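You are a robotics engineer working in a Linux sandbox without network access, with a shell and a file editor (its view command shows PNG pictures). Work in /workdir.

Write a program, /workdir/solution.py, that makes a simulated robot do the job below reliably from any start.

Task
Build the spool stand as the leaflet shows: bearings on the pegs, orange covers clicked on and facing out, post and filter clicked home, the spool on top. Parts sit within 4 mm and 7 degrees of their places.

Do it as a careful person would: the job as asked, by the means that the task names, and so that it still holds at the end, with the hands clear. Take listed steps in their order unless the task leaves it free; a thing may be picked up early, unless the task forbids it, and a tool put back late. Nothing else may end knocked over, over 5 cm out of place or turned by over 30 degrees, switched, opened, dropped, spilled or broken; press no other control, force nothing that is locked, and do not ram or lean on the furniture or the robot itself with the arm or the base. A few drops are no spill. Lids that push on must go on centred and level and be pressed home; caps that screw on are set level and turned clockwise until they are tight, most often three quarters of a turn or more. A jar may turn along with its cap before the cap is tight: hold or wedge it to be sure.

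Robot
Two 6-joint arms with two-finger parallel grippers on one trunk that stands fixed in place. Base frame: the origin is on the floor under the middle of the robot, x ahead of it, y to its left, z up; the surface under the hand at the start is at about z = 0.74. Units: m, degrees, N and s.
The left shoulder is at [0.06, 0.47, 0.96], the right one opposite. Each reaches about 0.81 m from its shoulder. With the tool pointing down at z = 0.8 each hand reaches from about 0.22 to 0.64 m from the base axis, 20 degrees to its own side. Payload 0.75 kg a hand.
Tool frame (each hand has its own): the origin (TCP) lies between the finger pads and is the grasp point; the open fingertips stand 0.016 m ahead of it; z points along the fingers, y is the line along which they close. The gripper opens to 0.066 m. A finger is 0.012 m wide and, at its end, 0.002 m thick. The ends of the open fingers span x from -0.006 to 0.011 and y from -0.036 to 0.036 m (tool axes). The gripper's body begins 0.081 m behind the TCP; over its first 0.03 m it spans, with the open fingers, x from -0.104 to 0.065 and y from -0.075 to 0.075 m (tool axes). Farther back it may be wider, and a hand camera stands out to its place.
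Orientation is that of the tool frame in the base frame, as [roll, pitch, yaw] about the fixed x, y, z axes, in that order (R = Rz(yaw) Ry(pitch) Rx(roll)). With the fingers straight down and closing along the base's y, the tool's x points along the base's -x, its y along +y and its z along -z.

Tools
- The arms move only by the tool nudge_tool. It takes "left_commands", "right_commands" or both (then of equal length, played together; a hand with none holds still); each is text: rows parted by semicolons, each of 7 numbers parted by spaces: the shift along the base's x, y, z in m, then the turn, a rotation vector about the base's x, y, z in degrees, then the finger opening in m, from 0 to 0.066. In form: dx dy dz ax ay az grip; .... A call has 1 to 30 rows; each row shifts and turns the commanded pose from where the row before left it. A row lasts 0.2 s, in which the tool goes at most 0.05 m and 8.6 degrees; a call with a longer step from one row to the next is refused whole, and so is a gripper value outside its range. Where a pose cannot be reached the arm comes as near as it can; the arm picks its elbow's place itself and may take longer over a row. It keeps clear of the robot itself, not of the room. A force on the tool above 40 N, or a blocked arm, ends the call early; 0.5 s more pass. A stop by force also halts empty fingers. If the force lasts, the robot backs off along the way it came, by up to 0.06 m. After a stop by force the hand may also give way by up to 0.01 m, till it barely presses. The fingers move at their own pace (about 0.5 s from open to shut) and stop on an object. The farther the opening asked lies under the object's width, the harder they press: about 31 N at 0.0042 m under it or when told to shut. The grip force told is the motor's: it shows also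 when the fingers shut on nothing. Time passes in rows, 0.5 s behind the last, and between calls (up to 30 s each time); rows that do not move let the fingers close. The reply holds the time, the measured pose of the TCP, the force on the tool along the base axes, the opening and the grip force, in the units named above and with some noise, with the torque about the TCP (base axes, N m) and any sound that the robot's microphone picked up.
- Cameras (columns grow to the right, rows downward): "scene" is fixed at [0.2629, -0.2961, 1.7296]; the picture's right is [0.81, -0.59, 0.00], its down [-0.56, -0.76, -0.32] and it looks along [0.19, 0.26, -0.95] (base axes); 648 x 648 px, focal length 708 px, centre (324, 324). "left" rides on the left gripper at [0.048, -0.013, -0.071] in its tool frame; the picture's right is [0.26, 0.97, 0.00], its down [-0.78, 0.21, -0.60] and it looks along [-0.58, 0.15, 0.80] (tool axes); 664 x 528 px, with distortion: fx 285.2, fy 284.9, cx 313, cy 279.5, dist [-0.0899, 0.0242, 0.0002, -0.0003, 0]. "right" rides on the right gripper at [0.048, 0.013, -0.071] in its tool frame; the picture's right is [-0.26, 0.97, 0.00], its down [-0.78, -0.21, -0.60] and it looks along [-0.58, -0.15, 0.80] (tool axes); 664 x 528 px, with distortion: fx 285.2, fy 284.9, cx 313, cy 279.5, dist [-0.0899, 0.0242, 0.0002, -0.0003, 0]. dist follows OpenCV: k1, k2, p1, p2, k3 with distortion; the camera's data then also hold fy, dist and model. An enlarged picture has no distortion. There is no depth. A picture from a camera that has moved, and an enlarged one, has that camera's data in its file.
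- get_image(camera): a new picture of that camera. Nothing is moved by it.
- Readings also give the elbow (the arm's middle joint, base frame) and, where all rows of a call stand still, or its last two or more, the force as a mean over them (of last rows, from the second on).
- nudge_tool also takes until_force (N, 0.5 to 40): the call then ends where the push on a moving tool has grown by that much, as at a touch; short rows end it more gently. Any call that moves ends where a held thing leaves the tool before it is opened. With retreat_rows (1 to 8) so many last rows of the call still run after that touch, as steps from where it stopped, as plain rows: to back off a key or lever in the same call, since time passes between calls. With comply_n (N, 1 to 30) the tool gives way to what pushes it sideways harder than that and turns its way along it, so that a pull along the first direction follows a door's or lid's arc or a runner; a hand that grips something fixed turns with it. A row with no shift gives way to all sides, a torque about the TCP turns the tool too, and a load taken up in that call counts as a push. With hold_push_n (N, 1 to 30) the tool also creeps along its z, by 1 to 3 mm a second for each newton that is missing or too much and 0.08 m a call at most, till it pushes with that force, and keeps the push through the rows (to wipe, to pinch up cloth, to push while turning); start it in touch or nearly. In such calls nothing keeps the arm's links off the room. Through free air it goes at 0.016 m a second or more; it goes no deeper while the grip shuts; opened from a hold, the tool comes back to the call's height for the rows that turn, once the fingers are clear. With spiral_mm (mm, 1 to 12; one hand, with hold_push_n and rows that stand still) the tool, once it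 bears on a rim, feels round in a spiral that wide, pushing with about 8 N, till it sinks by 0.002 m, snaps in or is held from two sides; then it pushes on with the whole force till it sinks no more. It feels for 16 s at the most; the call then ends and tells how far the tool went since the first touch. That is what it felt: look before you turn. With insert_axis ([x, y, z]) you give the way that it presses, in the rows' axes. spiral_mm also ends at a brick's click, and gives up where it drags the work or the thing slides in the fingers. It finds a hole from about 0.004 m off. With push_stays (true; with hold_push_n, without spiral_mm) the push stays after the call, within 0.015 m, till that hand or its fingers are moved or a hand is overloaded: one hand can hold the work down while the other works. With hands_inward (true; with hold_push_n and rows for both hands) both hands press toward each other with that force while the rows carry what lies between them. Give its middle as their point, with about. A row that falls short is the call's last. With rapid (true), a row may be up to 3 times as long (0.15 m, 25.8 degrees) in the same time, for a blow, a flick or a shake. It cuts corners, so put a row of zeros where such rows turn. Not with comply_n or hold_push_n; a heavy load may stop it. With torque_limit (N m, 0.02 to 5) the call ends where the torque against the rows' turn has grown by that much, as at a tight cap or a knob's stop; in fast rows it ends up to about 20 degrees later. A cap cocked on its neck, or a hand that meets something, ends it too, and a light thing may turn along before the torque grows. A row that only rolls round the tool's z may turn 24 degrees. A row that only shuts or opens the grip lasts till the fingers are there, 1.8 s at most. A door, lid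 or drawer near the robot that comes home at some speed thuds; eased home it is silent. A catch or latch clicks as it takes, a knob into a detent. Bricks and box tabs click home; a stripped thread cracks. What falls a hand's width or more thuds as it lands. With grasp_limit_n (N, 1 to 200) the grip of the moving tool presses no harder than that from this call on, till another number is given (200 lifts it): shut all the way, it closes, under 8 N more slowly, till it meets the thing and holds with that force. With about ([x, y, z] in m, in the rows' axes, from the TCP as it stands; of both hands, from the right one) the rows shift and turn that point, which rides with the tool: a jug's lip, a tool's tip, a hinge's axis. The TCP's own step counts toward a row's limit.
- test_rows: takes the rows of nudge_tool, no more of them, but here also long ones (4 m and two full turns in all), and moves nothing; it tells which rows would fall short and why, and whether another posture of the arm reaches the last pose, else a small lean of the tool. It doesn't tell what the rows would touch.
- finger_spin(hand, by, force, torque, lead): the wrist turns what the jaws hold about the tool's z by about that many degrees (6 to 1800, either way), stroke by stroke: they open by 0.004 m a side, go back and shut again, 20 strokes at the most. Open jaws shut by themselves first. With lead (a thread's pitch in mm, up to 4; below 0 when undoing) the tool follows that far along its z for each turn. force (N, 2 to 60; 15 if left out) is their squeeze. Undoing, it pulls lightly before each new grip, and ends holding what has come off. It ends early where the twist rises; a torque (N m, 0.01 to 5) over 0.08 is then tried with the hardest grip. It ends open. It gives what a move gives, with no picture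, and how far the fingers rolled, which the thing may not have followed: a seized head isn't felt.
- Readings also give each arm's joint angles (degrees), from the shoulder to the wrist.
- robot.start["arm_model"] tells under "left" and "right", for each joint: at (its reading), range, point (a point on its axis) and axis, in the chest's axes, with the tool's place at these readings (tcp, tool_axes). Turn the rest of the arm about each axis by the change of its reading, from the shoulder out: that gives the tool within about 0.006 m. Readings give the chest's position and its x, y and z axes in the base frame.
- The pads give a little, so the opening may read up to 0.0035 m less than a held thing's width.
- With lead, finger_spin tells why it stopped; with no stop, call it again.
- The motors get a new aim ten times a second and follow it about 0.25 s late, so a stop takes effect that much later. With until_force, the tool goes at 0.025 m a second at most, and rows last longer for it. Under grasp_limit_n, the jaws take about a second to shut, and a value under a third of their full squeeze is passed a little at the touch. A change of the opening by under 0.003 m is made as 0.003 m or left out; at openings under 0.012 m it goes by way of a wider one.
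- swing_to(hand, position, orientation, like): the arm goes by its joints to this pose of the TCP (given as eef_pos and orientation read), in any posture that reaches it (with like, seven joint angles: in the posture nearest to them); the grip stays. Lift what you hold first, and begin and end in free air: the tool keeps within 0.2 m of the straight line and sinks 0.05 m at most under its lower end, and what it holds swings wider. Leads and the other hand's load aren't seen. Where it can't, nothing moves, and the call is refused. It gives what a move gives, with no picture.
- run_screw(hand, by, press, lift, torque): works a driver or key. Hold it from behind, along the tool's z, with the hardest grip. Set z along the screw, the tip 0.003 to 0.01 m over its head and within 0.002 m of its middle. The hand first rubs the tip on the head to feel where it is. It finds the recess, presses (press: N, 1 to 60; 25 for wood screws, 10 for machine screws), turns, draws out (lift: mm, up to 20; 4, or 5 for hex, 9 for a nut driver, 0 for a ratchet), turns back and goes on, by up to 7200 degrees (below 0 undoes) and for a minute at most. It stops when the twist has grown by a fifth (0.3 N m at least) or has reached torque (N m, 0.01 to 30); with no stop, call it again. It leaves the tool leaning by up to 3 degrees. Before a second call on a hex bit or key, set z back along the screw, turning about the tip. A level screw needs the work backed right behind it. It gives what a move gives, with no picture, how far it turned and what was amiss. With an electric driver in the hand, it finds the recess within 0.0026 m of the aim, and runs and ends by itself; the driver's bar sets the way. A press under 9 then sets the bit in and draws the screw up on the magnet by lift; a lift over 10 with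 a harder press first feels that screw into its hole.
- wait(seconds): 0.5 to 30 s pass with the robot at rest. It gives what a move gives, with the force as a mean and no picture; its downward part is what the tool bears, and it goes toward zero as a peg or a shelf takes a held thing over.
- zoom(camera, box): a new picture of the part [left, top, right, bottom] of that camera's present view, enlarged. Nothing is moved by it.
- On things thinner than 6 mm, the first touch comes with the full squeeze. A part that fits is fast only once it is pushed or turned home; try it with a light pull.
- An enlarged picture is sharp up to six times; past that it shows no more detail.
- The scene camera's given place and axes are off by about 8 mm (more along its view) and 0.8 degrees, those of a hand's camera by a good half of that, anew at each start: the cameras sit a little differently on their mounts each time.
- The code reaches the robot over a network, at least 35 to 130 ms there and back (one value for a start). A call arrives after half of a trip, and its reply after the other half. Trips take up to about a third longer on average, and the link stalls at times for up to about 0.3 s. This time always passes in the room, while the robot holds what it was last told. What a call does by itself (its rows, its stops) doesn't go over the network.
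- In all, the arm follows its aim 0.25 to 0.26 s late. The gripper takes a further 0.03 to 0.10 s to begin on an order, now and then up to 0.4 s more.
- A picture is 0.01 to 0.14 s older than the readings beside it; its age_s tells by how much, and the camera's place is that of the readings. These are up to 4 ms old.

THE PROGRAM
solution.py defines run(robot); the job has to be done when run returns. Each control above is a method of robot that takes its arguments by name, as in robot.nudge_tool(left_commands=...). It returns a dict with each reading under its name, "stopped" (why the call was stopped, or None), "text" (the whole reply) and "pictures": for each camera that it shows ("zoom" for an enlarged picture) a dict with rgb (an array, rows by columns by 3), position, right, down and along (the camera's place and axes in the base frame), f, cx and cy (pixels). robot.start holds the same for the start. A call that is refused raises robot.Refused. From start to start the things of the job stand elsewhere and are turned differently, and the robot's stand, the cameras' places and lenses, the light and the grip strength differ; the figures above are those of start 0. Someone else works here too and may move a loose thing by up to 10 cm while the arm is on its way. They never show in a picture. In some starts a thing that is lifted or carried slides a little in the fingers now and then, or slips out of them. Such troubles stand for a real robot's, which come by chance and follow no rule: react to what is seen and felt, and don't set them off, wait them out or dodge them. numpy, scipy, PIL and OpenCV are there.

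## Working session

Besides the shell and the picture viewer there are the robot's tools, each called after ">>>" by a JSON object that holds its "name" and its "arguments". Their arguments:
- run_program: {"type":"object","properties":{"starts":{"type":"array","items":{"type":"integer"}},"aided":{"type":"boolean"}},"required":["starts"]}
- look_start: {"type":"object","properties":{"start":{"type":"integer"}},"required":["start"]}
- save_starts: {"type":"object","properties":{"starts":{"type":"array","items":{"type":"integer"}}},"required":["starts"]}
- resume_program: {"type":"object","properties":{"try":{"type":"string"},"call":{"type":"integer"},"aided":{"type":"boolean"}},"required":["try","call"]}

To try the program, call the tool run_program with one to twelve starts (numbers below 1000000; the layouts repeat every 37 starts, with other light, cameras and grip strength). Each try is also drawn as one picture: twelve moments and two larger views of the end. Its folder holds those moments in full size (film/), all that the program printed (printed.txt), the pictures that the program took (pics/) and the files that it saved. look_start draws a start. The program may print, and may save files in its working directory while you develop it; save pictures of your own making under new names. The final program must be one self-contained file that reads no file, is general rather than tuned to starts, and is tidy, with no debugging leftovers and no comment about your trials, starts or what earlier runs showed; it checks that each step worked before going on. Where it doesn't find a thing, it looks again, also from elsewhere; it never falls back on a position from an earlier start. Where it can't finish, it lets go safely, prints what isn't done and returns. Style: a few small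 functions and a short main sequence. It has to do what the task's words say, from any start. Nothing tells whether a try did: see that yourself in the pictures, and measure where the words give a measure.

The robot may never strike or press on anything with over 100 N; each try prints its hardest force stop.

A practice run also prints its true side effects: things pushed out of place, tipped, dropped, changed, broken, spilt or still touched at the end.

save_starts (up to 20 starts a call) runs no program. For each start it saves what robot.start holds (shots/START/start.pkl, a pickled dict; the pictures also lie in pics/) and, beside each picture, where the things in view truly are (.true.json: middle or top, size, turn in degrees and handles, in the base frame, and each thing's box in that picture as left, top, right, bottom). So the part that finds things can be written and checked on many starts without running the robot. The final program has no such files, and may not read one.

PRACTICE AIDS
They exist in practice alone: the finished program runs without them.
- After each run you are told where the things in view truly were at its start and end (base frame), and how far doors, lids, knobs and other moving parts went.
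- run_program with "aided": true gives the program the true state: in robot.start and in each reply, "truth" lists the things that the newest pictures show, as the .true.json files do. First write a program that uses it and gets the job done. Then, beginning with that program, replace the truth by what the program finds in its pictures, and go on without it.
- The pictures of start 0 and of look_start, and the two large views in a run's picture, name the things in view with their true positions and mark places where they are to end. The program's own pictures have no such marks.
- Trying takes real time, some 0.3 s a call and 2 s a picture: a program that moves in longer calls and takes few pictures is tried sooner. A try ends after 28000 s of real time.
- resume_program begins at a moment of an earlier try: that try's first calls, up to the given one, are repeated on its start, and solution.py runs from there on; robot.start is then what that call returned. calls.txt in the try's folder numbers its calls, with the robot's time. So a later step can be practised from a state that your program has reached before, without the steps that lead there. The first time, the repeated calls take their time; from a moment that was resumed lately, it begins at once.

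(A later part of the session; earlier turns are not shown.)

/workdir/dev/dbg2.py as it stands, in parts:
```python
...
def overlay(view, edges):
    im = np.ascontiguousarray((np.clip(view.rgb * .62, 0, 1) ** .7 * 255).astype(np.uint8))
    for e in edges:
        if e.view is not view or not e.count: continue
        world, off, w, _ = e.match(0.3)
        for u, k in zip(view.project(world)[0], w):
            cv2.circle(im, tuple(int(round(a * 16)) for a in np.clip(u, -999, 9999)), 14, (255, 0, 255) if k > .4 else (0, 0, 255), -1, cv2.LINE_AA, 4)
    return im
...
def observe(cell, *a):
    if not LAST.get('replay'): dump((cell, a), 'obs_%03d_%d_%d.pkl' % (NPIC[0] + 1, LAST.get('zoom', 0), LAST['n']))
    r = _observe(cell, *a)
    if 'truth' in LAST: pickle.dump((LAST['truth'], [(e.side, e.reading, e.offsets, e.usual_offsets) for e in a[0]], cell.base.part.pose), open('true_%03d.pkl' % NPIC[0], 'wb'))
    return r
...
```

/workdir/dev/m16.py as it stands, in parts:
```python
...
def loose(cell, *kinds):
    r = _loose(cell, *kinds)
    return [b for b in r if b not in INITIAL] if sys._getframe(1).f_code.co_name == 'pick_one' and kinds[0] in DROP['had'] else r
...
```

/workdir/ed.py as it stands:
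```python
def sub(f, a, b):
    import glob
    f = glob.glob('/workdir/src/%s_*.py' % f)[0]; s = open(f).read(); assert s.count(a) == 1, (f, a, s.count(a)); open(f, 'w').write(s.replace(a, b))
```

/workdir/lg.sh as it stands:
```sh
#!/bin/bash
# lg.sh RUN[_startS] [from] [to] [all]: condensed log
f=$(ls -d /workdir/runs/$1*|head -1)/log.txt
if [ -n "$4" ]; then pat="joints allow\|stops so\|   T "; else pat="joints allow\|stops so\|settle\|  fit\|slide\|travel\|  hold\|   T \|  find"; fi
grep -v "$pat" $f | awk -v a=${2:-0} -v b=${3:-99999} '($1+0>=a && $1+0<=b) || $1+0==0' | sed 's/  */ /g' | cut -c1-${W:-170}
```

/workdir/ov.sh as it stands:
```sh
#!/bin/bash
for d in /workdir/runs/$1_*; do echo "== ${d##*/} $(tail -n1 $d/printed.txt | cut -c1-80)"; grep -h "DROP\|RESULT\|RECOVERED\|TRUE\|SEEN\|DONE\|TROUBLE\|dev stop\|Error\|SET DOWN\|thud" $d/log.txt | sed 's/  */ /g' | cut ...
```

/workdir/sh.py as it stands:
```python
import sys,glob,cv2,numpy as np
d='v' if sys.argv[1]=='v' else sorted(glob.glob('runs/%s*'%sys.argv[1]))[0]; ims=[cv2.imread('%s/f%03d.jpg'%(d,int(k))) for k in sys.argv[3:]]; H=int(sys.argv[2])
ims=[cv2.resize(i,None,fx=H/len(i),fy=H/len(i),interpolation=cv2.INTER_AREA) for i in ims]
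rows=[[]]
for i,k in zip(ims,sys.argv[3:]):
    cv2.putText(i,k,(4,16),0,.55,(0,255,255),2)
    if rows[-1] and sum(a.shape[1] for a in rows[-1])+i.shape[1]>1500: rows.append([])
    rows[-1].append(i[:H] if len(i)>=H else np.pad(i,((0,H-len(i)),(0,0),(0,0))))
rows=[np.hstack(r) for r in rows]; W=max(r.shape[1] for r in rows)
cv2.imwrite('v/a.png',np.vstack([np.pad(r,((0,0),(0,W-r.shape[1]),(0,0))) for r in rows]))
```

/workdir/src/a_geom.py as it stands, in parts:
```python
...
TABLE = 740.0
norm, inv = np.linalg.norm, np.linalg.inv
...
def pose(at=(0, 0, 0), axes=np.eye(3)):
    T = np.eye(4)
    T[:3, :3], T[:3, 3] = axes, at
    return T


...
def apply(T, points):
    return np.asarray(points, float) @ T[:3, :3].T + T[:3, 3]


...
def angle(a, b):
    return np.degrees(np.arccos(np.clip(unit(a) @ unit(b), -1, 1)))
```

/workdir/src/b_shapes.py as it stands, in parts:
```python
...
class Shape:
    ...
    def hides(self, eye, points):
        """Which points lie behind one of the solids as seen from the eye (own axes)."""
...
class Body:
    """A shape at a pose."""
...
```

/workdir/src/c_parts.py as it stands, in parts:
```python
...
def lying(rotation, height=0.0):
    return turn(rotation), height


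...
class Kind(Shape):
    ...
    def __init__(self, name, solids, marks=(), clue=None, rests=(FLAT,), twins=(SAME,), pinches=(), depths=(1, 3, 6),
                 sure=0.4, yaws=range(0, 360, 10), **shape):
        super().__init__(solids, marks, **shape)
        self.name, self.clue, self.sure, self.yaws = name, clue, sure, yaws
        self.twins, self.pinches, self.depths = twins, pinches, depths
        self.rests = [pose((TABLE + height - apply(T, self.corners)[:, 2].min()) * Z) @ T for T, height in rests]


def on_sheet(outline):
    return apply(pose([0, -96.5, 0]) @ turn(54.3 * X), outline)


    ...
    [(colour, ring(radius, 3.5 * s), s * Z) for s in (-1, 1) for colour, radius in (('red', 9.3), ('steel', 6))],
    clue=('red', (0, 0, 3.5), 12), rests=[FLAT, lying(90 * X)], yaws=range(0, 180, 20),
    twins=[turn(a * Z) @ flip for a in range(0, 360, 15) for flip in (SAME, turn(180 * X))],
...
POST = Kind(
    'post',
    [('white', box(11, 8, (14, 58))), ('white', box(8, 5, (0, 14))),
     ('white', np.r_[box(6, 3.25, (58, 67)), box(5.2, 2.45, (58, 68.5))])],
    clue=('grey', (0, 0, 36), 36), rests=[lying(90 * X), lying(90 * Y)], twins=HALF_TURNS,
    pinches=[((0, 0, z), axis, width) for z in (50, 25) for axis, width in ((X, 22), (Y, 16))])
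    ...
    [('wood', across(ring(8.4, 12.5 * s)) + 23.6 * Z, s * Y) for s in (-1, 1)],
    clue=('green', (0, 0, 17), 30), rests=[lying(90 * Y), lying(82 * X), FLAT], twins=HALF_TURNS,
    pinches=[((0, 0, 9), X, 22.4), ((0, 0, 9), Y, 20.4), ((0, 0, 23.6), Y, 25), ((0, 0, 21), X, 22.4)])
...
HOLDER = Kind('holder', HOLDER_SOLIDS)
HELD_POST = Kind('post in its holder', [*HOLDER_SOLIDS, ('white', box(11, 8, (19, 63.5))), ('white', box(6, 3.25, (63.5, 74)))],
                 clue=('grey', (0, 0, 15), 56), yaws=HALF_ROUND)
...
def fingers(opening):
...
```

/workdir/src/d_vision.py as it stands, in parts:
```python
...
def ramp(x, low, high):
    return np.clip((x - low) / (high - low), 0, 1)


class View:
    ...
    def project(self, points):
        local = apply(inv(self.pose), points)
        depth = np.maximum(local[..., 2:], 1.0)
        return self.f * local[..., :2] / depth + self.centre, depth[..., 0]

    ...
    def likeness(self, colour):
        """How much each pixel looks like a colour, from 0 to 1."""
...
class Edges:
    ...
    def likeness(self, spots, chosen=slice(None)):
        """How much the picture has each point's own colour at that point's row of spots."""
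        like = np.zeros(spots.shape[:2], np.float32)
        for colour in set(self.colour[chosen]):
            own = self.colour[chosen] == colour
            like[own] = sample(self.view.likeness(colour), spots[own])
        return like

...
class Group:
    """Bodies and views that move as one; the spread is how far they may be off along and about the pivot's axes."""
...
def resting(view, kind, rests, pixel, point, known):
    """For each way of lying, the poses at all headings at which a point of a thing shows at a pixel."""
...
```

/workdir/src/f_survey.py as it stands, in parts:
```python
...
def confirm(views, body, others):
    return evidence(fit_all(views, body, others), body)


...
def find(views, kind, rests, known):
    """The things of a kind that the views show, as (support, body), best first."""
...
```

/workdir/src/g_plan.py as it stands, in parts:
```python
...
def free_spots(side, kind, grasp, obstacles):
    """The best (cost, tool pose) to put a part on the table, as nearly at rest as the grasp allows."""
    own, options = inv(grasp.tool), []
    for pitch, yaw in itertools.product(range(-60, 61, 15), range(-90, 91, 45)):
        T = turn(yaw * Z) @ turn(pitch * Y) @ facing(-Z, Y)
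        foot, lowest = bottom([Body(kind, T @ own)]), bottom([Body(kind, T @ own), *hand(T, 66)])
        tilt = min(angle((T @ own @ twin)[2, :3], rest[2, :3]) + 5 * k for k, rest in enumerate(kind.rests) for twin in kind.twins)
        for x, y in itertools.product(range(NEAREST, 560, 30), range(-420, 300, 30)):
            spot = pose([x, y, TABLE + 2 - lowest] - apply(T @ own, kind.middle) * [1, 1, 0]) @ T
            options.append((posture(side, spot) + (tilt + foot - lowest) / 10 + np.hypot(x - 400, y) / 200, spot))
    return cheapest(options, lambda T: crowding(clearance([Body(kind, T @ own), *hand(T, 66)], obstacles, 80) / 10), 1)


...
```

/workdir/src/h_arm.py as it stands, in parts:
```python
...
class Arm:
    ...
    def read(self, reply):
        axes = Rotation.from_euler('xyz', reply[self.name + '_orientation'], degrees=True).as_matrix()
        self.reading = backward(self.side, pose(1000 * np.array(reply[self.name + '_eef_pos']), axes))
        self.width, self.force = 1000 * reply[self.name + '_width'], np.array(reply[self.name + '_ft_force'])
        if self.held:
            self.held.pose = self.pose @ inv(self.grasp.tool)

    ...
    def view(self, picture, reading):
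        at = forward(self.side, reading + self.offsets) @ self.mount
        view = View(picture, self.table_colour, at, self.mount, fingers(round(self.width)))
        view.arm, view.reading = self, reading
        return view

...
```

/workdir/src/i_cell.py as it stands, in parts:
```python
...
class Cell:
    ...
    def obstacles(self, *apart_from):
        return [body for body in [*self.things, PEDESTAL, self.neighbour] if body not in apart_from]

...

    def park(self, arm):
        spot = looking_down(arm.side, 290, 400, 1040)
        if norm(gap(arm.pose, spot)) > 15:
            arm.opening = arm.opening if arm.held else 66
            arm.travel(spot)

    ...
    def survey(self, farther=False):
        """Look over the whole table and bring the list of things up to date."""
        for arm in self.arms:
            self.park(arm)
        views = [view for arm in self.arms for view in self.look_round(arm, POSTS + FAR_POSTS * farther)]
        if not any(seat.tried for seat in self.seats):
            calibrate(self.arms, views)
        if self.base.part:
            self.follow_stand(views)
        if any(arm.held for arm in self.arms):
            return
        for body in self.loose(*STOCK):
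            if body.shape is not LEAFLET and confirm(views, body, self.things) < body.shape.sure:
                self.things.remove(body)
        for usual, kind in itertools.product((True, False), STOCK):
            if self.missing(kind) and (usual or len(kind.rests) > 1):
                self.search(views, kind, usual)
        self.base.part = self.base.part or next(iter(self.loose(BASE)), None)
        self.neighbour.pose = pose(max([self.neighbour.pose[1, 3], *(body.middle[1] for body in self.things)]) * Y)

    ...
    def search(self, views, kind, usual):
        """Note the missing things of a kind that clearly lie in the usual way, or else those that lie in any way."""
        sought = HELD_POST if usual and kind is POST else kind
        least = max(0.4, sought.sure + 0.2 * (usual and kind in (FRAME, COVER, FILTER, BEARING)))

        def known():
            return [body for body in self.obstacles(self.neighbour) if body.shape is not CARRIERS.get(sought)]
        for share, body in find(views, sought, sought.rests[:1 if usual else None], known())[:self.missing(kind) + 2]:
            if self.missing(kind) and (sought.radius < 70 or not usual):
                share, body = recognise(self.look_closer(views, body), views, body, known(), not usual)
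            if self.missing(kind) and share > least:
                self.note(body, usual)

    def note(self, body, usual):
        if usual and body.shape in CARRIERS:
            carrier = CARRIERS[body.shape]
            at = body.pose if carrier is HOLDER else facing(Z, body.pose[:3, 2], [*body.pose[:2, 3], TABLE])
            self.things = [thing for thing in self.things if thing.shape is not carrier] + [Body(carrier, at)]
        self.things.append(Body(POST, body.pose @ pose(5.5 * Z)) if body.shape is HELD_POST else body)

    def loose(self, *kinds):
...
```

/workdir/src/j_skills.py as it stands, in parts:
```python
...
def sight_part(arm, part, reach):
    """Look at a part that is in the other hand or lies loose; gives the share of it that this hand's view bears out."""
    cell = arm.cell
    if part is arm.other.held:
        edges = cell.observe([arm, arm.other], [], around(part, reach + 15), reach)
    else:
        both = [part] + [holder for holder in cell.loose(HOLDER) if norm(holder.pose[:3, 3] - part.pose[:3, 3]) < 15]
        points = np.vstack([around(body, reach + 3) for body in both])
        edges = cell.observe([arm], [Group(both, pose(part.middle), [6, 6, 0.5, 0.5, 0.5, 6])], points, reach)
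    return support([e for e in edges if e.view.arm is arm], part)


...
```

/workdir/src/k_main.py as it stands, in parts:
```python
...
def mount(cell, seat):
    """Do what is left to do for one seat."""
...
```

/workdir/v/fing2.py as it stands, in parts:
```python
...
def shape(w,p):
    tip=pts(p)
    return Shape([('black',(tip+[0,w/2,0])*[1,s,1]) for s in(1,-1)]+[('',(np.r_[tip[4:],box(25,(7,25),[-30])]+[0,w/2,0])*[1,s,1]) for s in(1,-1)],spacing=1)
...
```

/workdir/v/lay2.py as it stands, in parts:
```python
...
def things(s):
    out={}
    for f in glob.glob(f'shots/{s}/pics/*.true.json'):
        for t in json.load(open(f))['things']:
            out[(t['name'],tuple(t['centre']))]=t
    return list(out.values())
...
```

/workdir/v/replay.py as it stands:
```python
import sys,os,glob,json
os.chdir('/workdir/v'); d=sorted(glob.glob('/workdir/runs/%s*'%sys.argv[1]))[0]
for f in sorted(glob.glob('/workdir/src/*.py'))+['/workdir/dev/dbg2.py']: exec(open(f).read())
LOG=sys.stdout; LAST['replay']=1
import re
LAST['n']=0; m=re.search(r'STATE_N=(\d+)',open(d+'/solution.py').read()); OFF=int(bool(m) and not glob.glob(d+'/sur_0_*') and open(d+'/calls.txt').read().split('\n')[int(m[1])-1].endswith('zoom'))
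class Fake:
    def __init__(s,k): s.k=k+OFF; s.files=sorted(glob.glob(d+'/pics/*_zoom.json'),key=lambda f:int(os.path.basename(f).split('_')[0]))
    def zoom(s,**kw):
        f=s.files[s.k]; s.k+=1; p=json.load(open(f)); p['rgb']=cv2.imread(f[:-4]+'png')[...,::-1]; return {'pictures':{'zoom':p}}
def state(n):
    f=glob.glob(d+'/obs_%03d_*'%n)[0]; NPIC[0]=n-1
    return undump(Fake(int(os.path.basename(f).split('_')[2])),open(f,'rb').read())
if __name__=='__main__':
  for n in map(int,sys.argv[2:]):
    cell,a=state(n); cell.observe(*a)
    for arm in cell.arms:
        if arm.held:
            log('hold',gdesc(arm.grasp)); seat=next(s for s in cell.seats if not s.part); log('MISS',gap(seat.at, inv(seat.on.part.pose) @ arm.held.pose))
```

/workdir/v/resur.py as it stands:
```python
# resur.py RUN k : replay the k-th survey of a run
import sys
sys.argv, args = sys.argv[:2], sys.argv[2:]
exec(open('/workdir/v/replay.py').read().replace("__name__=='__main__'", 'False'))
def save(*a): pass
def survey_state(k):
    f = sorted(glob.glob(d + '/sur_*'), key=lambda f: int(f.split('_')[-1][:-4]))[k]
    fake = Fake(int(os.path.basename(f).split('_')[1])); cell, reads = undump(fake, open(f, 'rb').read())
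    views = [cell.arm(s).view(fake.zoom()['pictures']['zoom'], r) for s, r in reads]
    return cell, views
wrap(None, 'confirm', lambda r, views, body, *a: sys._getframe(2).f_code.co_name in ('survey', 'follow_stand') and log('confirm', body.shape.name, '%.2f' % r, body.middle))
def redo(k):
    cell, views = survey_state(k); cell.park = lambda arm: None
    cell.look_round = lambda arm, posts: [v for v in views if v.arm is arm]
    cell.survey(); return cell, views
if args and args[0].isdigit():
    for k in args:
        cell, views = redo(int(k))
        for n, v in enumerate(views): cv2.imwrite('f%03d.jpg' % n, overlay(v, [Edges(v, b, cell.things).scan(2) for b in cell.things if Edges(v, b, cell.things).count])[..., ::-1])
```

```bash
cd /workdir; W=110 ./ov.sh 053 | grep -v "slipped\|thud\|RECOVERED" | sed 's/ < .*//' | awk '{k=$3$4$5$6; if(n[k]++<2 || $3=="DROP"|| $3=="RESULT") print}' | cut -c1-100
```

```text
 62 65 DROP cover [363. 125.6 767.6]
 113 77 TRUE frame cover [355. 129. 744.] 156.0 0
 113 77 SEEN cover [363.4 127.9 744.5] [-0.0, -0.0, 1.0]
 149 80 DROP cover [ 478.5 -143.8 837.9]
 200 92 TRUE frame cover [ 469. -139. 769.] -107.0 90
 200 92 SEEN cover [ 476.9 -141.4 769. ] [0.0, -1.0, 0.0]
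 217 95 SET DOWN right
 217 95 RESULT cover True
 249 101 TRUE frame cover [336. -3. 754.] 180.0 90
 249 101 SEEN cover [343.7 -4.1 754. ] [0.0, -1.0, -0.0]
 263 106 DROP bearing [394.5 35.2 877.7]
 314 115 SEEN bearing [585.5 37.6 751. ] [-0.0, 1.0, -0.0]
 331 118 SET DOWN left
 331 118 TROUBLE the bearing has to be taken in another way
 380 127 SEEN bearing [373.4 60.3 751. ] [-0.0, 1.0, 0.0]
 393 130 DROP bearing [431.9 -11.3 812.1]
 444 139 SEEN bearing [431.4 -11.6 751. ] [-0.0, 1.0, -0.0]
 461 141 SET DOWN right
 461 141 RESULT bearing True
 493 146 SEEN bearing [373.9 -61.1 751. ] [0.0, 1.0, 0.0]
 506 147 DROP post [ 327.9 -259.9 817.8]
 557 166 TRUE guide post [ 318. -261. 780.] -97.0 0
 557 166 TRUE post holder [ 317. -261. 749.] -97.0 0
 557 166 SEEN post [ 324.4 -262.6 779.8] [0.0, 0.0, 1.0]
 570 167 DROP post [535.2 -91.7 859.4]
 621 186 TRUE guide post [585. -40. 757.] 96.0 105
 621 186 TRUE post holder [ 318. -261. 749.] -97.0 0
 621 186 SEEN post [ 324. -262.6 779.8] [-0.0, -0.0, 1.0]
 623 187 TROUBLE the post is not where it was
 671 207 TRUE guide post [585. -40. 757.] 96.0 105
 671 207 SEEN post [ 324.3 -262.5 779.8] [-0.0, -0.0, 1.0]
 673 208 TROUBLE the post is not where it was
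 721 227 SEEN post [ 324.2 -262.5 779.8] [-0.0, -0.0, 1.0]
 771 248 SEEN post [ 324.2 -262.6 779.8] [-0.0, 0.0, 1.0]
 829 268 RESULT post False
 861 279 SEEN post [ 324.4 -262.3 779.7] [-0.0, -0.0, 1.0]
 880 280 DROP filter [ 295.6 -354.7 787.8]
 934 302 TRUE dust filter [ 305. -355. 751.] -171.0 90
 934 302 SEEN filter [ 311.1 -357.3 751.2] [-1.0, 0.0, -0.0]
 945 304 TROUBLE the filter had to be dragged within reach first
 979 316 TRUE dust filter [ 309. -327. 751.] -174.0 90
 979 316 SEEN filter [ 315.6 -328.1 751.2] [-1.0, -0.0, 0.0]
 994 317 DROP filter [ 320. -326.2 834.6]
1047 339 SEEN filter [ 323.6 -356.2 752.5] [-0.0, 0.99, 0.14]
1051 340 TROUBLE the filter is not where it was
1101 360 SEEN filter [ 323.7 -356. 752.5] [-0.0, 0.99, 0.14]
1107 361 TROUBLE the filter is not where it was
1157 384 SEEN filter [ 323.8 -356. 752.5] [-0.0, 0.99, 0.14]
1211 407 SEEN filter [ 323.7 -356. 752.5] [-0.0, 0.99, 0.14]
1219 408 TROUBLE the right arm fell short: out of reach
1219 408 RESULT filter False
1254 419 SEEN filter [ 331.4 -352. 752.5] [-0.0, 0.99, 0.14]
1264 419 DROP spool [ 442.5 -363.5 839.8]
1315 441 TRUE small spool [ 430. -360. 817.] -171.0 90
1315 441 TRUE spool chock [ 430. -359. 750.] -81.0 0
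1315 441 SEEN spool [ 436.6 -363.9 817. ] [-0.0, 1.0, 0.0]
1332 442 RESULT spool True

 57 63 DROP post [ 377.2 -455.6 823.5]
 108 84 TRUE guide post [ 384. -394. 748.] 122.0 90
 108 84 SEEN post [ 373.8 -456.6 779.7] [0.0, -0.0, 1.0]
 158 105 SEEN post [ 374. -456.5 779.7] [0.0, -0.0, 1.0]
 211 127 SEEN post [ 374. -456.7 779.7] [0.0, -0.0, 1.0]
 261 146 SEEN post [ 374.3 -456.8 779.7] [0.0, -0.0, 1.0]
 311 166 SEEN post [ 373.8 -456.8 779.7] [0.0, -0.0, 1.0]
 376 238 TROUBLE a post is not in sight
 376 238 RESULT post False
 408 250 SEEN post [ 374.8 -456.5 779.7] [0.0, -0.0, 1.0]
 419 251 DROP filter [ 314.2 -526.7 780.3]
 472 274 SEEN filter [ 319.5 -547.5 751.2] [-1.0, -0.0, 0.0]
 532 281 DROP filter [ 284.5 -133. 853. ]
 583 303 TROUBLE a filter is not in sight
 631 326 TROUBLE a filter is not in sight
 775 389 RESULT filter False
 823 434 DROP bearing [392.7 -68.5 804.3]
 877 459 TRUE ball bearing [380. -70. 743.] -81.0 0
 877 459 SEEN bearing [385.5 -74.1 743.5] [-0.0, -0.0, 1.0]
 916 464 DROP bearing [434. -60.4 866.1]
 971 487 SEEN bearing [ 444.5 -107.3 743.5] [-0.0, -0.0, 1.0]
1022 523 RESULT bearing True
1056 536 TRUE ball bearing [345. -59. 751.] 135.0 90
1056 536 SEEN bearing [349. -62.1 751. ] [0.0, 1.0, -0.0]
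1069 538 DROP frame [469.2 77.5 793.8]
1123 563 TRUE roller frame [461. 82. 750.] -104.0 0
1123 563 SEEN frame [467. 77.6 750.3] [-0.0, 0.0, 1.0]
1159 566 DROP frame [ 546.8 -218.8 893.3]
1212 595 TRUE roller frame [ 676. -197. 746.] 81.0 156
1212 595 SEEN frame [ 682.8 -203.4 746.4] [0.0, 0.42, -0.91]
1275 601 RESULT frame True
1317 636 TRUE roller frame [ 383. -146. 764.] 0.0 90
1317 636 SEEN frame [ 391.7 -150.7 764. ] [-0.0, -1.0, 0.0]
1329 637 DROP spool [ 493.4 -452.3 882.5]
1380 664 TRUE small spool [ 494. -445. 810.] -161.0 90
1380 664 TRUE spool chock [ 492. -521. 750.] -63.0 0
1380 664 SEEN spool [ 493.3 -450.1 817. ] [0.0, 1.0, -0.0]
1397 664 RESULT spool True
```

```bash
cd /workdir && grep -h "find post\|recognise post" runs/053_*/log.txt | sed 's/  */ /g' | cut -c1-110 | awk 'NR<=12 || (NR>20 && NR<28)'; W=150 ./lg.sh 053_start151 472 533 all | grep "travel\|route\|DROP"; W=180 ./lg.sh 053_start149 1040 1219 all | grep -v "travel.* 10[0-9][0-9]\.\]\|travel.* 980\.\]\|SURVEY\|post\|TRUE"
```

```text
 47 57 find post in its holder 1 0.68[ 324. -263. 777.] 0.21[500. -51. 777.] 0.20[ 615. -294. 777.] 0.17[ 498.
 50 58 recognise post in its holder [ 324. -263. 777.] -> 0.78 [ 324. -263. 777.] up [-0. 0. 1.] x [0.1 1. ]
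 555 165 find post in its holder 1 0.76[ 324. -263. 777.] 0.23[ 225. -632. 777.] 0.21[ 527. -634. 777.] 0.20[4
 557 166 recognise post in its holder [ 324. -263. 777.] -> 0.77 [ 324. -263. 777.] up [0. 0. 1.] x [0.1 1. ]
 619 185 find post in its holder 1 0.49[ 324. -263. 777.] 0.23[ 225. -632. 777.] 0.20[ 650. -634. 777.] 0.18[4
 621 186 recognise post in its holder [ 324. -263. 777.] -> 0.53 [ 324. -263. 777.] up [-0. -0. 1.] x [0.1 1. 
 669 206 find post in its holder 1 0.50[ 324. -262. 777.] 0.28[621. -72. 777.] 0.24[ 225. -633. 777.] 0.22[496
 671 207 recognise post in its holder [ 324. -262. 777.] -> 0.53 [ 324. -263. 777.] up [-0. -0. 1.] x [0.1 1. 
 719 226 find post in its holder 1 0.49[ 324. -262. 777.] 0.25[504. -50. 777.] 0.23[ 225. -632. 777.] 0.20[ 23
 721 227 recognise post in its holder [ 324. -262. 777.] -> 0.52 [ 324. -263. 777.] up [-0. -0. 1.] x [0.1 1. 
 769 247 find post in its holder 1 0.47[ 324. -263. 777.] 0.29[621. -75. 777.] 0.26[505. -50. 777.] 0.24[ 225.
 771 248 recognise post in its holder [ 324. -263. 777.] -> 0.53 [ 324. -263. 777.] up [-0. 0. 1.] x [0.1 1. ]
1045 338 find post in its holder 1 0.48[ 324. -263. 777.] 0.26[ 225. -633. 777.] 0.23[488. -81. 792.] 0.19[ 64
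1047 339 recognise post in its holder [ 324. -263. 777.] -> 0.54 [ 324. -263. 777.] up [-0. -0. 1.] x [0.1 1. 
1099 359 find post in its holder 1 0.50[ 324. -262. 777.] 0.25[ 224. -632. 777.] 0.22[488. -81. 792.] 0.17[ 64
1101 360 recognise post in its holder [ 324. -262. 777.] -> 0.52 [ 324. -263. 777.] up [-0. 0. 1.] x [0.1 1. ]
1155 383 find post in its holder 1 0.47[ 324. -262. 777.] 0.28[621. -75. 777.] 0.24[488. -81. 792.] 0.24[ 225.
1157 384 recognise post in its holder [ 324. -262. 777.] -> 0.50 [ 324. -263. 777.] up [-0. -0. 1.] x [0.1 1. 
1209 406 find post in its holder 1 0.47[ 324. -263. 777.] 0.23[ 225. -633. 777.] 0.21[488. -82. 792.] 0.19[ 65
 472 277 route filter 7.8 1 at [-13. 0. 20.] z [1. 0. 0.] y [ 0. -1. 0.] w 25 tw 0 => at [0. 6.1 0.3] z [-0. -0.3 1. ] y [ 1. -0. 0.] w 22 tw 0
 473 277 travel right [ 318.7 -544.9 814.2] miss [-2.6 -0. 3.2 -0.5 -0.2 -0.2] q [-16. 4. 138. -1. 37. 57.]
 483 278 route filter 6.7 1 at [-12.9 -0.2 19.7] z [ 1. -0. -0.] y [-0. -1. 0.] w 25 tw 0 => at [ 0. 0.9 -1.6] z [0. 0.3 1. ] y [ 1. -0. 0.] w 22 tw 0
 485 278 travel right [396.7 18.3 887.3] miss [-0.4 3.5 2.9 0.1 -0. 0.4] q [ 46. 35. 83. 53. 39. -66.]
 486 278 travel left [402.5 80.5 931. ] miss [-0.5 -1.4 0.1 0.1 -0. 0.2] q [36. 20. 99. 54. 44. 1.]
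 505 279 travel right [ 290. -400. 1040.] miss [-0.9 -2.1 -2.1 0. 0.1 -0.2] q [ 17. -24. 118. -1. 83. 17.]
 506 280 route filter 3.5 -1 at [-0.3 -0.2 -2.5] z [-0. 0.3 1. ] y [1. 0. 0.] w 22 tw 0 => at [-6.1 0. 32.3] z [ 0.3 0. -1. ] y [ 0. -1. 0.] w 25 tw 0
 507 280 travel left [401.2 47.5 888.2] miss [ 1.5 1.3 1. -0.1 -0.2 0.1] q [ 33. 37. 106. 112. 62. -13.]
 509 280 travel right [400.2 -35.4 901.7] miss [ 0.7 1.2 2.6 0. -0. 0.1] q [ 35. 36. 104. 112. 60. -98.]
 530 281 travel left [ 290. 400. 1040.] miss [-3.3 0.9 -3.1 0.2 0.6 0.4] q [ 18. -25. 119. -1. 84. 18.]
 531 281 route filter 0.5 1 at [-6.5 -0.1 35.2] z [ 0.3 0. -0.9] y [ 0. -1. 0.] w 25 tw 0 => None
 532 281 DROP filter [ 284.5 -133. 853. ]
1043 326 find filter 1 0.45[ 324. -356. 751.]
1044 326 travel right [ 268.7 -520.3 999.1] miss [ 0.3 1.2 -3.8 -0.1 0.8 0.1] q [-12. -22. 125. -1. 83. -12.]
1045 327 recognise filter [ 324. -356. 751.] -> 0.63 [ 324. -356. 753.] up [-0. 1. 0.1] x [-0.3 -1. ]
1045 327 fit f086 close fil 0.24
1046 338 travel right [ 309. -379.4 997.9] miss [-1.1 0.1 -0.2 0. -0. -0.1] q [ 21. -18. 121. -1. 74. 21.]
1047 339 fit f087 close pos 0.36
1047 339 SEEN filter [ 323.6 -356.2 752.5] [-0.0, 0.99, 0.14]
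1047 339 route filter 5.2 1 at [ 0. 10.5 22.9] z [ 0. -0.9 -0.5] y [-1. 0. 0.] w 22 tw 0 => None
1048 339 travel right [ 301.7 -349.8 810. ] miss [ 0. -1.9 2.5 -0.4 -0.3 0.1] q [ 40. 2. 148. -49. 25. 100.]
1049 339 fit f088 fil 0.89 fil[-1.9 2.1 -0. -0.1 -0.4 -2.5] R[-3.3 -1. -3.6 -0.2 6.2 -0.2]
1050 339 slide right [ 309.9 -350.1 783.9] miss [-0.2 1. 0.5 -0.1 -0.3 0.3] F [0.4 2.3 2.9]
1050 339 settle right None miss [-0.2 1. 0.5 -0.1 -0.3 0.3] F [0.4 2.3 2.9]
1051 340 fit f089 fil 0.05 fil[ 2.7 -2.4 -0. 0.1 0.1 9.5]
1051 340 TROUBLE the filter is not where it was < approach < take
1052 340 grip left 66 65.7 F [ 0.6 0.2 -6.3]
1053 340 grip left 66 65.7 F [ 0.4 0.1 -5.5]
1054 340 slide left [ 288.1 398. 1084.4] miss [ 0.5 -1.3 -2.7 0.3 0.8 0.2] F [-6. 2.8 -7. ]
1055 340 grip right 34.4 34.7 F [0.9 1.4 2.7]
1056 340 grip right 34.4 34.7 F [0.5 1.1 2.8]
1057 340 slide right [ 293. -343.5 826.2] miss [ 0.7 0.6 1.2 0.3 -0.5 -0.5] F [ 5.6 3.8 -7.1]
1097 348 find filter 1 0.45[ 325. -356. 751.]
1098 349 travel right [ 267.4 -520.5 998.8] miss [ 0.4 1.1 -3.3 0. 0.8 -0.1] q [-12. -22. 125. -1. 83. -12.]
1099 349 recognise filter [ 325. -356. 751.] -> 0.62 [ 324. -356. 753.] up [-0. 1. 0.1] x [-0.3 -1. ]
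1099 349 fit f090 close fil 0.24
1100 359 travel right [ 267.4 -520.5 998.8] miss [-0.6 -0.2 3.4 -0. -0.8 -0. ] q [-13. -24. 125. -1. 83. -13.]
1101 360 fit f091 close pos 0.44
1101 360 SEEN filter [ 323.7 -356. 752.5] [-0.0, 0.99, 0.14]
1101 361 route filter 6.0 1 at [ 0. 13.1 12.4] z [ 0. -0.9 -0.5] y [-1. 0. 0.] w 22 tw 0 => None
1103 361 travel right [ 312.1 -352.6 811.1] miss [-0.3 -2.5 -1.5 -0.5 0.1 -0.1] q [ 37. 4. 147. -49. 24. 98.]
1104 361 fit f092 fil 0.89 fil[-1.9 1.8 -0. -0.1 -0.4 -2.4] R[-2.7 -0.9 -2.4 -0.1 6.4 -0.3]
1105 361 slide right [ 320.1 -353.6 785.1] miss [ 1.3 0.6 1. 0.4 -0. -0.1] F [0.9 1.2 4. ]
1106 361 settle right None miss [-0.1 -0.4 0.6 0.4 0.6 -0.1] F [ 0. 3.3 -6.4]
1107 361 fit f093 fil 0.09 fil[-2.7 -1.4 0. 0. 0.1 21.7]
1107 361 TROUBLE the filter is not where it was < approach < take
1108 361 grip left 66 65.7 F [ 1.4 0.3 -5.6]
1109 361 grip left 66 65.7 F [ 1.9 -0.7 -5.1]
1110 361 slide left [ 288.2 401.3 1084.8] miss [ 0.1 0.5 -5.9 0.3 0.9 0.2] F [-4.3 1.8 -6.6]
1111 361 grip right 34.4 34.7 F [ 0. 3.2 -6.9]
1112 361 grip right 34.4 34.7 F [ 1.5 2.5 -6. ]
1113 361 slide right [ 304.3 -348.7 827.5] miss [ 1.6 1. 2.8 0.5 -0.5 0.2] F [ 7. 3.8 -6.4]
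1153 370 find filter 1 0.46[ 325. -356. 751.]
1154 370 travel right [ 269.4 -519. 997.5] miss [-0.5 0.7 -6. 0.5 0.9 0.1] q [-12. -22. 126. -1. 82. -13.]
1155 371 recognise filter [ 325. -356. 751.] -> 0.64 [ 324. -356. 753.] up [-0. 1. 0.1] x [-0.3 -1. ]
1155 371 fit f094 close fil 0.20
1156 383 travel right [ 269.4 -519. 997.5] miss [-0.3 -1.4 4.8 -0.4 -0.9 -0.1] q [-13. -24. 125. -1. 83. -12.]
1157 384 fit f095 close pos 0.43
1157 384 SEEN filter [ 323.8 -356. 752.5] [-0.0, 0.99, 0.14]
1157 385 route filter 6.8 1 at [ 0. 13.1 24.4] z [ 0. -0.9 -0.5] y [-1. 0. 0.] w 22 tw 0 => None
1158 385 travel right [ 300.9 -349.2 812.8] miss [ 0.2 -0.9 -1.9 -0.2 0.1 -0. ] q [ 40. 3. 148. -48. 25. 100.]
1159 385 fit f096 fil 0.90 fil[-2. 1.8 -0. -0.1 -0.4 -2.3] R[-3.3 -0.8 -3.6 -0.1 6.2 -0.2]
1160 385 slide right [ 308.9 -349.8 786.7] miss [ 0.1 -0.3 0.3 0.1 -0.2 0.1] F [0.6 1.1 3.6]
1160 385 settle right None miss [ 0.1 -0.3 0.3 0.1 -0.2 0.1] F [0.6 1.1 3.6]
1161 385 fit f097 fil 0.10 fil[-2.8 -6.7 -0.2 0.1 0.1 15.2] R[-0.4 0.3 -0.9 0.1 -0.1 0.1]
1161 385 TROUBLE the filter is not where it was < approach < take
1162 385 grip left 66 65.7 F [ 0.3 -0.1 -4.9]
1163 385 grip left 66 65.7 F [ 0.8 0.6 -5.6]
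1164 385 slide left [ 288.4 400.3 1086.6] miss [ 0.6 -1. -4.7 0.2 0.7 0.1] F [-5.6 2.2 -6.7]
1165 385 grip right 34.4 34.7 F [0.4 1.1 3.4]
1166 385 grip right 34.4 34.7 F [0.9 0.9 3.5]
1167 385 slide right [ 292.7 -344.3 829.4] miss [-0.5 0.3 1.7 0.3 -0.2 0.2] F [ 3.5 2. -6.7]
1207 394 find filter 1 0.46[ 325. -356. 751.]
1208 394 travel right [ 270.7 -518.7 1000.3] miss [ 0.7 1.2 -3.9 0.1 0.9 0.1] q [-12. -22. 125. -1. 83. -11.]
1209 395 recognise filter [ 325. -356. 751.] -> 0.65 [ 324. -356. 753.] up [-0. 1. 0.1] x [-0.3 -1. ]
1209 395 fit f098 close fil 0.30
1210 406 travel right [ 311.4 -379.3 1000.8] miss [-0.6 0.1 0.3 -0.2 -0.1 0.2] q [ 21. -18. 120. -1. 75. 20.]
1211 407 fit f099 close pos 0.40
1211 407 SEEN filter [ 323.7 -356. 752.5] [-0.0, 0.99, 0.14]
1211 408 route filter 7.6 1 at [ 0. 11.7 15.6] z [ 0. -0.7 -0.7] y [-1. 0. 0.] w 22 tw 0 => None
1213 408 travel right [ 298. -348.4 803.9] miss [-0.1 -2.4 2.9 -0.4 -0.6 -0.1] q [ 52. 8. 153. -86. 35. 148.]
1214 408 fit f100 fil 0.88 fil[-1.9 2.3 -0. -0.1 -0.4 -2.4] R[-4.1 -1.1 -2.5 -0.1 6.2 -0.2]
1215 408 slide right [ 312.1 -350.5 781.4] miss [ 2.2 2.2 4.1 -0.1 -0.1 0.1] F [-4.7 -6.2 11.5]
1217 408 settle right None miss [ 2.3 2.3 3. -1.1 -0.1 0.4] F [-5.1 -4.3 16.6]
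1218 408 fit f101 fil 0.48 fil[ 6.3 -15.3 -0. -1. -0.5 -2.3] R[ 0.4 0.5 -0.3 -0.7 0.8 0.5]
1219 408 > right hand out of reach, approached as far as the arm can: row 2 (row 2: joint 6 at its end (1 is at the shoulder); short by 0.008 m and 1.0 degrees)
1219 408 TROUBLE the right arm fell short: out of reach < send < send
1219 408 RESULT filter False
```

```bash
cd /workdir && python3 sh.py 053_start149 330 86 88 89 101
```

```text
(no output)
```

View /workdir/v/a.png

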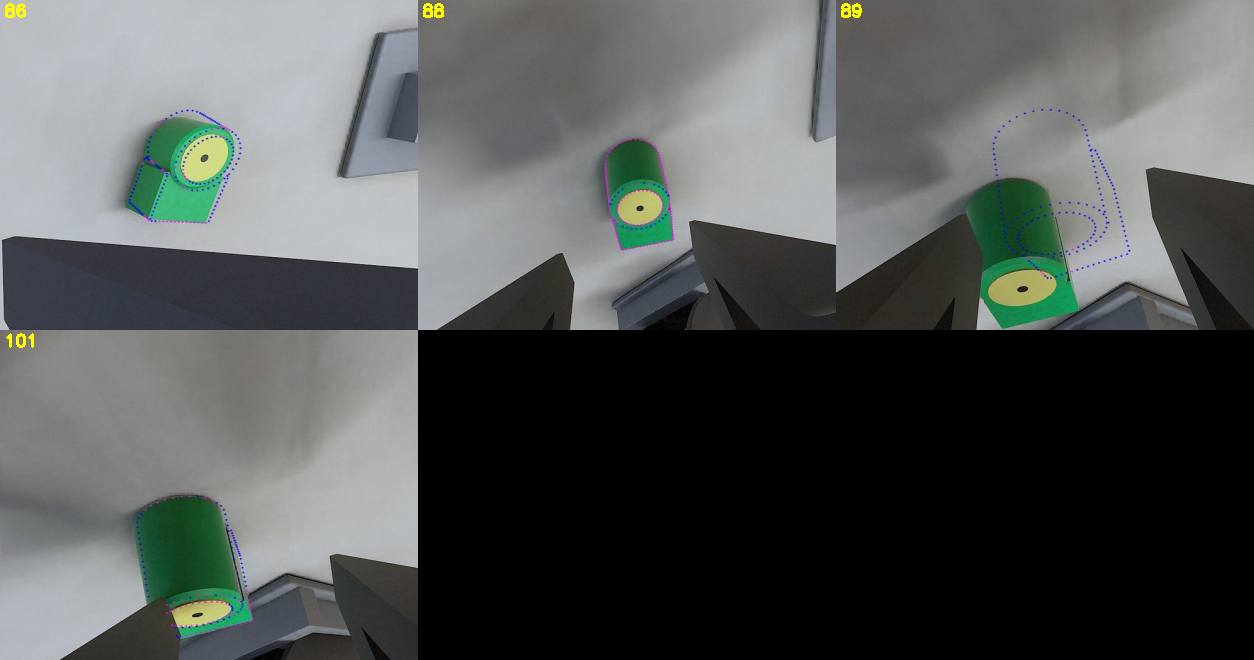

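```bash
cd /workdir && cat > _e.py <<'EOF'
from ed import sub
sub('c', 'lying(82 * X)', 'lying(90 * X)')
sub('c', '''        self.rests = [pose((TABLE + height - apply(T, self.corners)[:, 2].min()) * Z) @ T for T, height in rests]
''', '''        self.rests = [pose((TABLE + height - apply(T, self.corners)[:, 2].min()) * Z) @ T for T, height in rests]

    def oddness(self, T):
        """How far a pose is tilted from the nearest way of lying, and more if that is not the usual one."""
        return min(angle((T @ twin)[2, :3], rest[2, :3]) + 5 * k for k, rest in enumerate(self.rests) for twin in self.twins)
''')
sub('g', '''        tilt = min(angle((T @ own @ twin)[2, :3], rest[2, :3]) + 5 * k for k, rest in enumerate(kind.rests) for twin in kind.twins)
''', '''        tilt = kind.oddness(T @ own)
''')
sub('j', '''        edges = cell.observe([arm], [Group(both, pose(part.middle), [6, 6, 0.5, 0.5, 0.5, 6])], points, reach)''',
'''        tilt = 6 if len(both) == 1 and part.shape.oddness(part.pose) > 4 else 0.5
        edges = cell.observe([arm], [Group(both, pose(part.middle), [6, 6, 0.5, tilt, tilt, 6])], points, reach)''')
sub('i', '''        if not any(seat.tried for seat in self.seats):
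            calibrate''', '''        if not self.begun():
            calibrate''')
sub('i', '''    def park(self, arm):''', '''    def begun(self):
        return any(seat.tried for seat in self.seats)

    def park(self, arm):''')
sub('i', 'known(), not usual)', 'known(), self.begun())')
sub('i', '''                self.note(body, usual)

    def note(self, body, usual):''', '''                self.note(views, body, usual)

    def note(self, views, body, usual):
        """Add a thing to the list, and what carries it; the post's holder may be empty.''' + '"""')
sub('i', '''        self.things.append(Body(POST, body.pose @ pose(5.5 * Z)) if body.shape is HELD_POST else body)
''', '''        if body.shape is not HELD_POST:
            self.things.append(body)
        elif confirm(views, Body(POST, body.pose @ pose(5.5 * Z)), self.things) > POST.sure:
            self.things.append(Body(POST, body.pose @ pose(5.5 * Z)))
''')
EOF
python3 _e.py; cat > v/t59.py <<'EOF'
import sys
run_=sys.argv[1]; ks=sys.argv[2:]; sys.argv=['x',run_]
exec(open('/workdir/v/resur.py').read())
for k in ks:
    cell,views=survey_state(int(k)); h=cell.loose(HOLDER)[0]
    print(run_,k,'post in holder %.2f'%confirm(views,Body(POST,h.pose@pose(5.5*Z)),[b for b in cell.things if b.shape is not POST]))
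    if not cell.loose(POST): find(views,POST,POST.rests,cell.obstacles(cell.neighbour))
EOF
export OMP_NUM_THREADS=1 OPENBLAS_NUM_THREADS=1; (python3 v/t59.py 053_start149 1 2 9 10 & python3 v/t59.py 053_start151 1 6; wait) | cut -c1-200; for s in 129 131 132 133 135 136; do python3 v/t59.py 051_start$s 1 | head -1; done
```

```text
053_start149 1 post in holder 0.74
053_start149 2 post in holder 0.75
053_start149 9 post in holder 0.26
   0    37   find post 2 0.55[599. -43. 751.] 0.36[ 633. -230.  748.] 0.34[480. -87. 763.] 0.30[213.  20. 751.] 0.29[233. 323. 748.] 0.27[687. 371. 748.]
053_start151 1 post in holder 0.21
   0    41   find post 2 0.55[ 385. -399.  751.] 0.48[751. 483. 751.] 0.38[804. 478. 751.] 0.33[ 260. -439.  751.] 0.28[367. 172. 748.] 0.26[244. 163. 748.]
053_start149 10 post in holder 0.18
   0    72   find post 2 0.37[ 634. -231.  748.] 0.35[481. -87. 763.] 0.28[198. 259. 748.] 0.26[ 196. -309.  748.] 0.25[532. -48. 748.] 0.25[ 199. -469.  751.]
053_start151 6 post in holder 0.21
   0    79   find post 2 0.46[752. 482. 751.] 0.34[ 260. -400.  751.] 0.29[247. 160. 751.] 0.28[ 415. -216.  751.] 0.27[367. 171. 748.] 0.25[713. 492. 751.]
051_start129 1 post in holder 0.74
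051_start131 1 post in holder 0.69
051_start132 1 post in holder 0.72
051_start133 1 post in holder 0.70
051_start135 1 post in holder 0.69
051_start136 1 post in holder 0.64
```

```bash
cd /workdir && cat > v/crop.py <<'EOF'
# crop.py RUN k x y z half [colour]
import sys
A=sys.argv[1:]; sys.argv=['x',A[0]]
exec(open('/workdir/v/resur.py').read())
cell,views=survey_state(int(A[1]))
ims=[]
for v in views:
    u,dp=v.project(np.array(A[2:5],float))
    if (u>10).all() and (u<v.size-10).all() and not v.fingers.hides(v.mount[:3,3],apply(v.mount@inv(v.pose),[np.array(A[2:5],float)]))[0]:
        col=[]
        for im in [overlay(v,[])]+[np.uint8(np.dstack([v.likeness(c)]*3)*255) for c in A[6:]]:
            h=int(float(A[5])*v.f/dp); im=np.pad(im,((h,h),(h,h),(0,0))); w=u.astype(int)+h
            col.append(cv2.resize(im[w[1]-h:w[1]+h,w[0]-h:w[0]+h],(170,170)))
        ims.append((dp,np.vstack(col)))
cv2.imwrite(os.environ.get('O','a.png'),np.hstack([i for _,i in sorted(ims,key=lambda a:a[0])[:7]])[...,::-1])
EOF
O=b.png python3 v/crop.py 053_start149 10 595 -43 757 80 grey; O=c.png python3 v/crop.py 053_start151 6 385 -399 750 80 grey; python3 -c "
import cv2,numpy as np
a=[cv2.imread('v/%s.png'%n) for n in 'bc']; w=max(i.shape[1] for i in a)
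cv2.imwrite('v/a.png',np.vstack([np.pad(i,((0,0),(0,w-i.shape[1]),(0,0))) for i in a]))"
```

```text
(no output)
```

View /workdir/v/a.png

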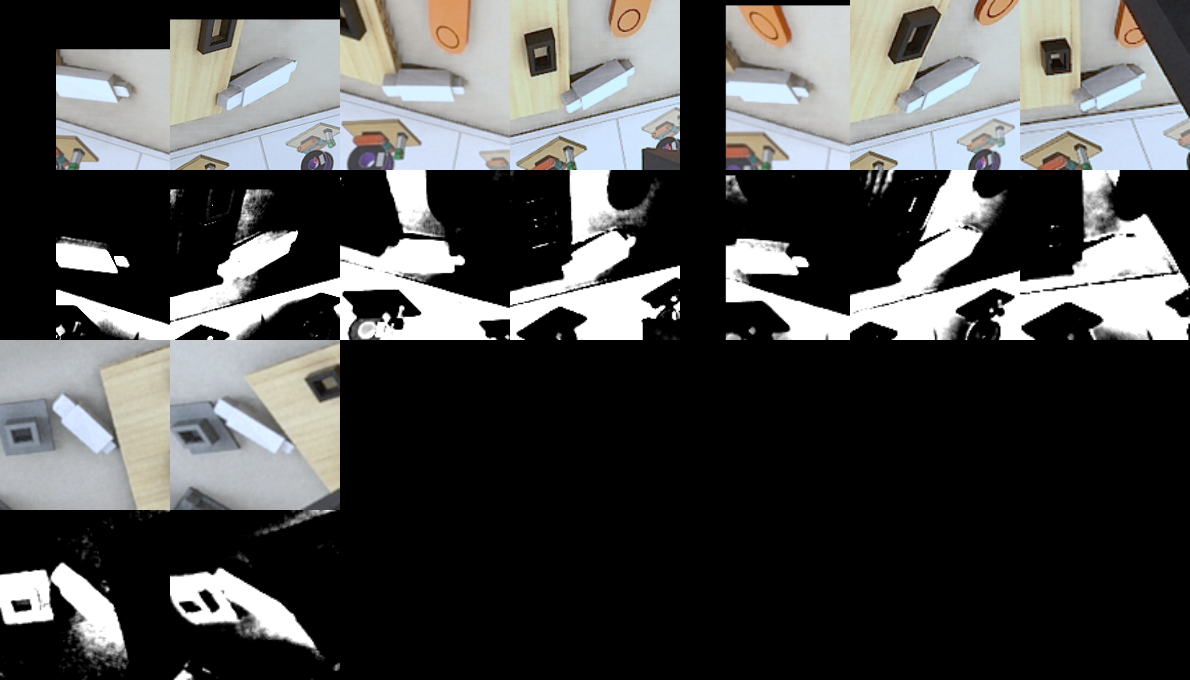

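```bash
cd /workdir && cat > _e.py <<'EOF'
from ed import sub
sub('d', '''            elif colour == 'pale':''', '''            elif colour == 'bright':
                like = self.likeness('pale') * ramp(2 * rgb[..., 2] - rgb[..., 0], 0.6, 1.7)
            elif colour == 'pale':''')
sub('d', '''    _, _, stats, centres = cv2.connectedComponentsWithStats(np.uint8(view.likeness(colour) > 0.5))
    for area, centre in zip(stats[1:, 4], centres[1:]):
        for guesses in resting(view, kind, rests, centre, point, known) if area > 12 else []:''',
'''    for area, centre in blobs(view.likeness(colour), np.arange(0.15, 0.95, 0.06) if colour == 'bright' else [0.5]):
        for guesses in resting(view, kind, rests, centre, point, known):''')
sub('d', '''def patches(view''', '''def blobs(image, levels):
    """The (area, centre) of the regions above one level, or of those that stay much the same from one level to the next."""
    layers = [[(area, centre) for area, centre in zip(stats[1:, 4], centres[1:]) if area > 12] for level in levels
              for _, _, stats, centres in [cv2.connectedComponentsWithStats(np.uint8(image > level))]]
    found = layers[0] * (len(layers) == 1)
    for lower, upper in itertools.pairwise(layers):
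        for (outer, middle), (area, centre) in itertools.product(lower, upper):
            if 0.8 < area / outer <= 1 and norm(centre - middle) < 4 and all(norm(centre - other) > 4 for _, other in found):
                found.append((area, centre))
    return found


def patches(view''')
sub('c', "clue=('grey', (0, 0, 36), 36)", "clue=('bright', (0, 0, 36), 36)")
EOF
python3 _e.py; python3 --version; export OMP_NUM_THREADS=1 OPENBLAS_NUM_THREADS=1; (python3 v/t59.py 053_start149 9 10 11 & python3 v/t59.py 053_start151 1 2 6; wait) | cut -c1-200 | grep find
```

```text
Python 3.13.15
   0    12   find post 2 0.55[ 385. -399.  751.] 0.25[826. 489. 748.] 0.22[784. 194. 751.] 0.20[344. 190. 748.] 0.19[208. 262. 748.] 0.18[609. 197. 751.]
   0    21   find post 2 0.57[598. -40. 751.] 0.28[572. 370. 748.] 0.25[607.   1. 748.] 0.21[291. 364. 748.] 0.21[780. 343. 748.] 0.20[487. 358. 748.]
   0    23   find post 2 0.55[ 386. -400.  748.] 0.48[813. 480. 751.] 0.19[342. 190. 748.] 0.16[608. 197. 751.] 0.14[ 210. -263.  751.] 0.13[443. 210. 751.]
   0    34   find post 2 0.54[ 385. -399.  751.] 0.50[806. 481. 751.] 0.33[ 383. -415.  748.] 0.23[800. 195. 748.] 0.18[611. 196. 751.] 0.18[342. 194. 751.]
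   0    45   find post 2 0.57[598. -40. 751.] 0.36[666. 364. 748.] 0.29[571. 370. 748.] 0.28[198. 258. 748.] 0.26[606.   3. 748.] 0.23[291. 364. 748.]
   0    68   find post 2 0.59[598. -41. 751.] 0.40[665. 370. 748.] 0.29[571. 370. 748.] 0.28[653. 360. 751.] 0.25[606.  -0. 748.] 0.23[292. 361. 751.]
```

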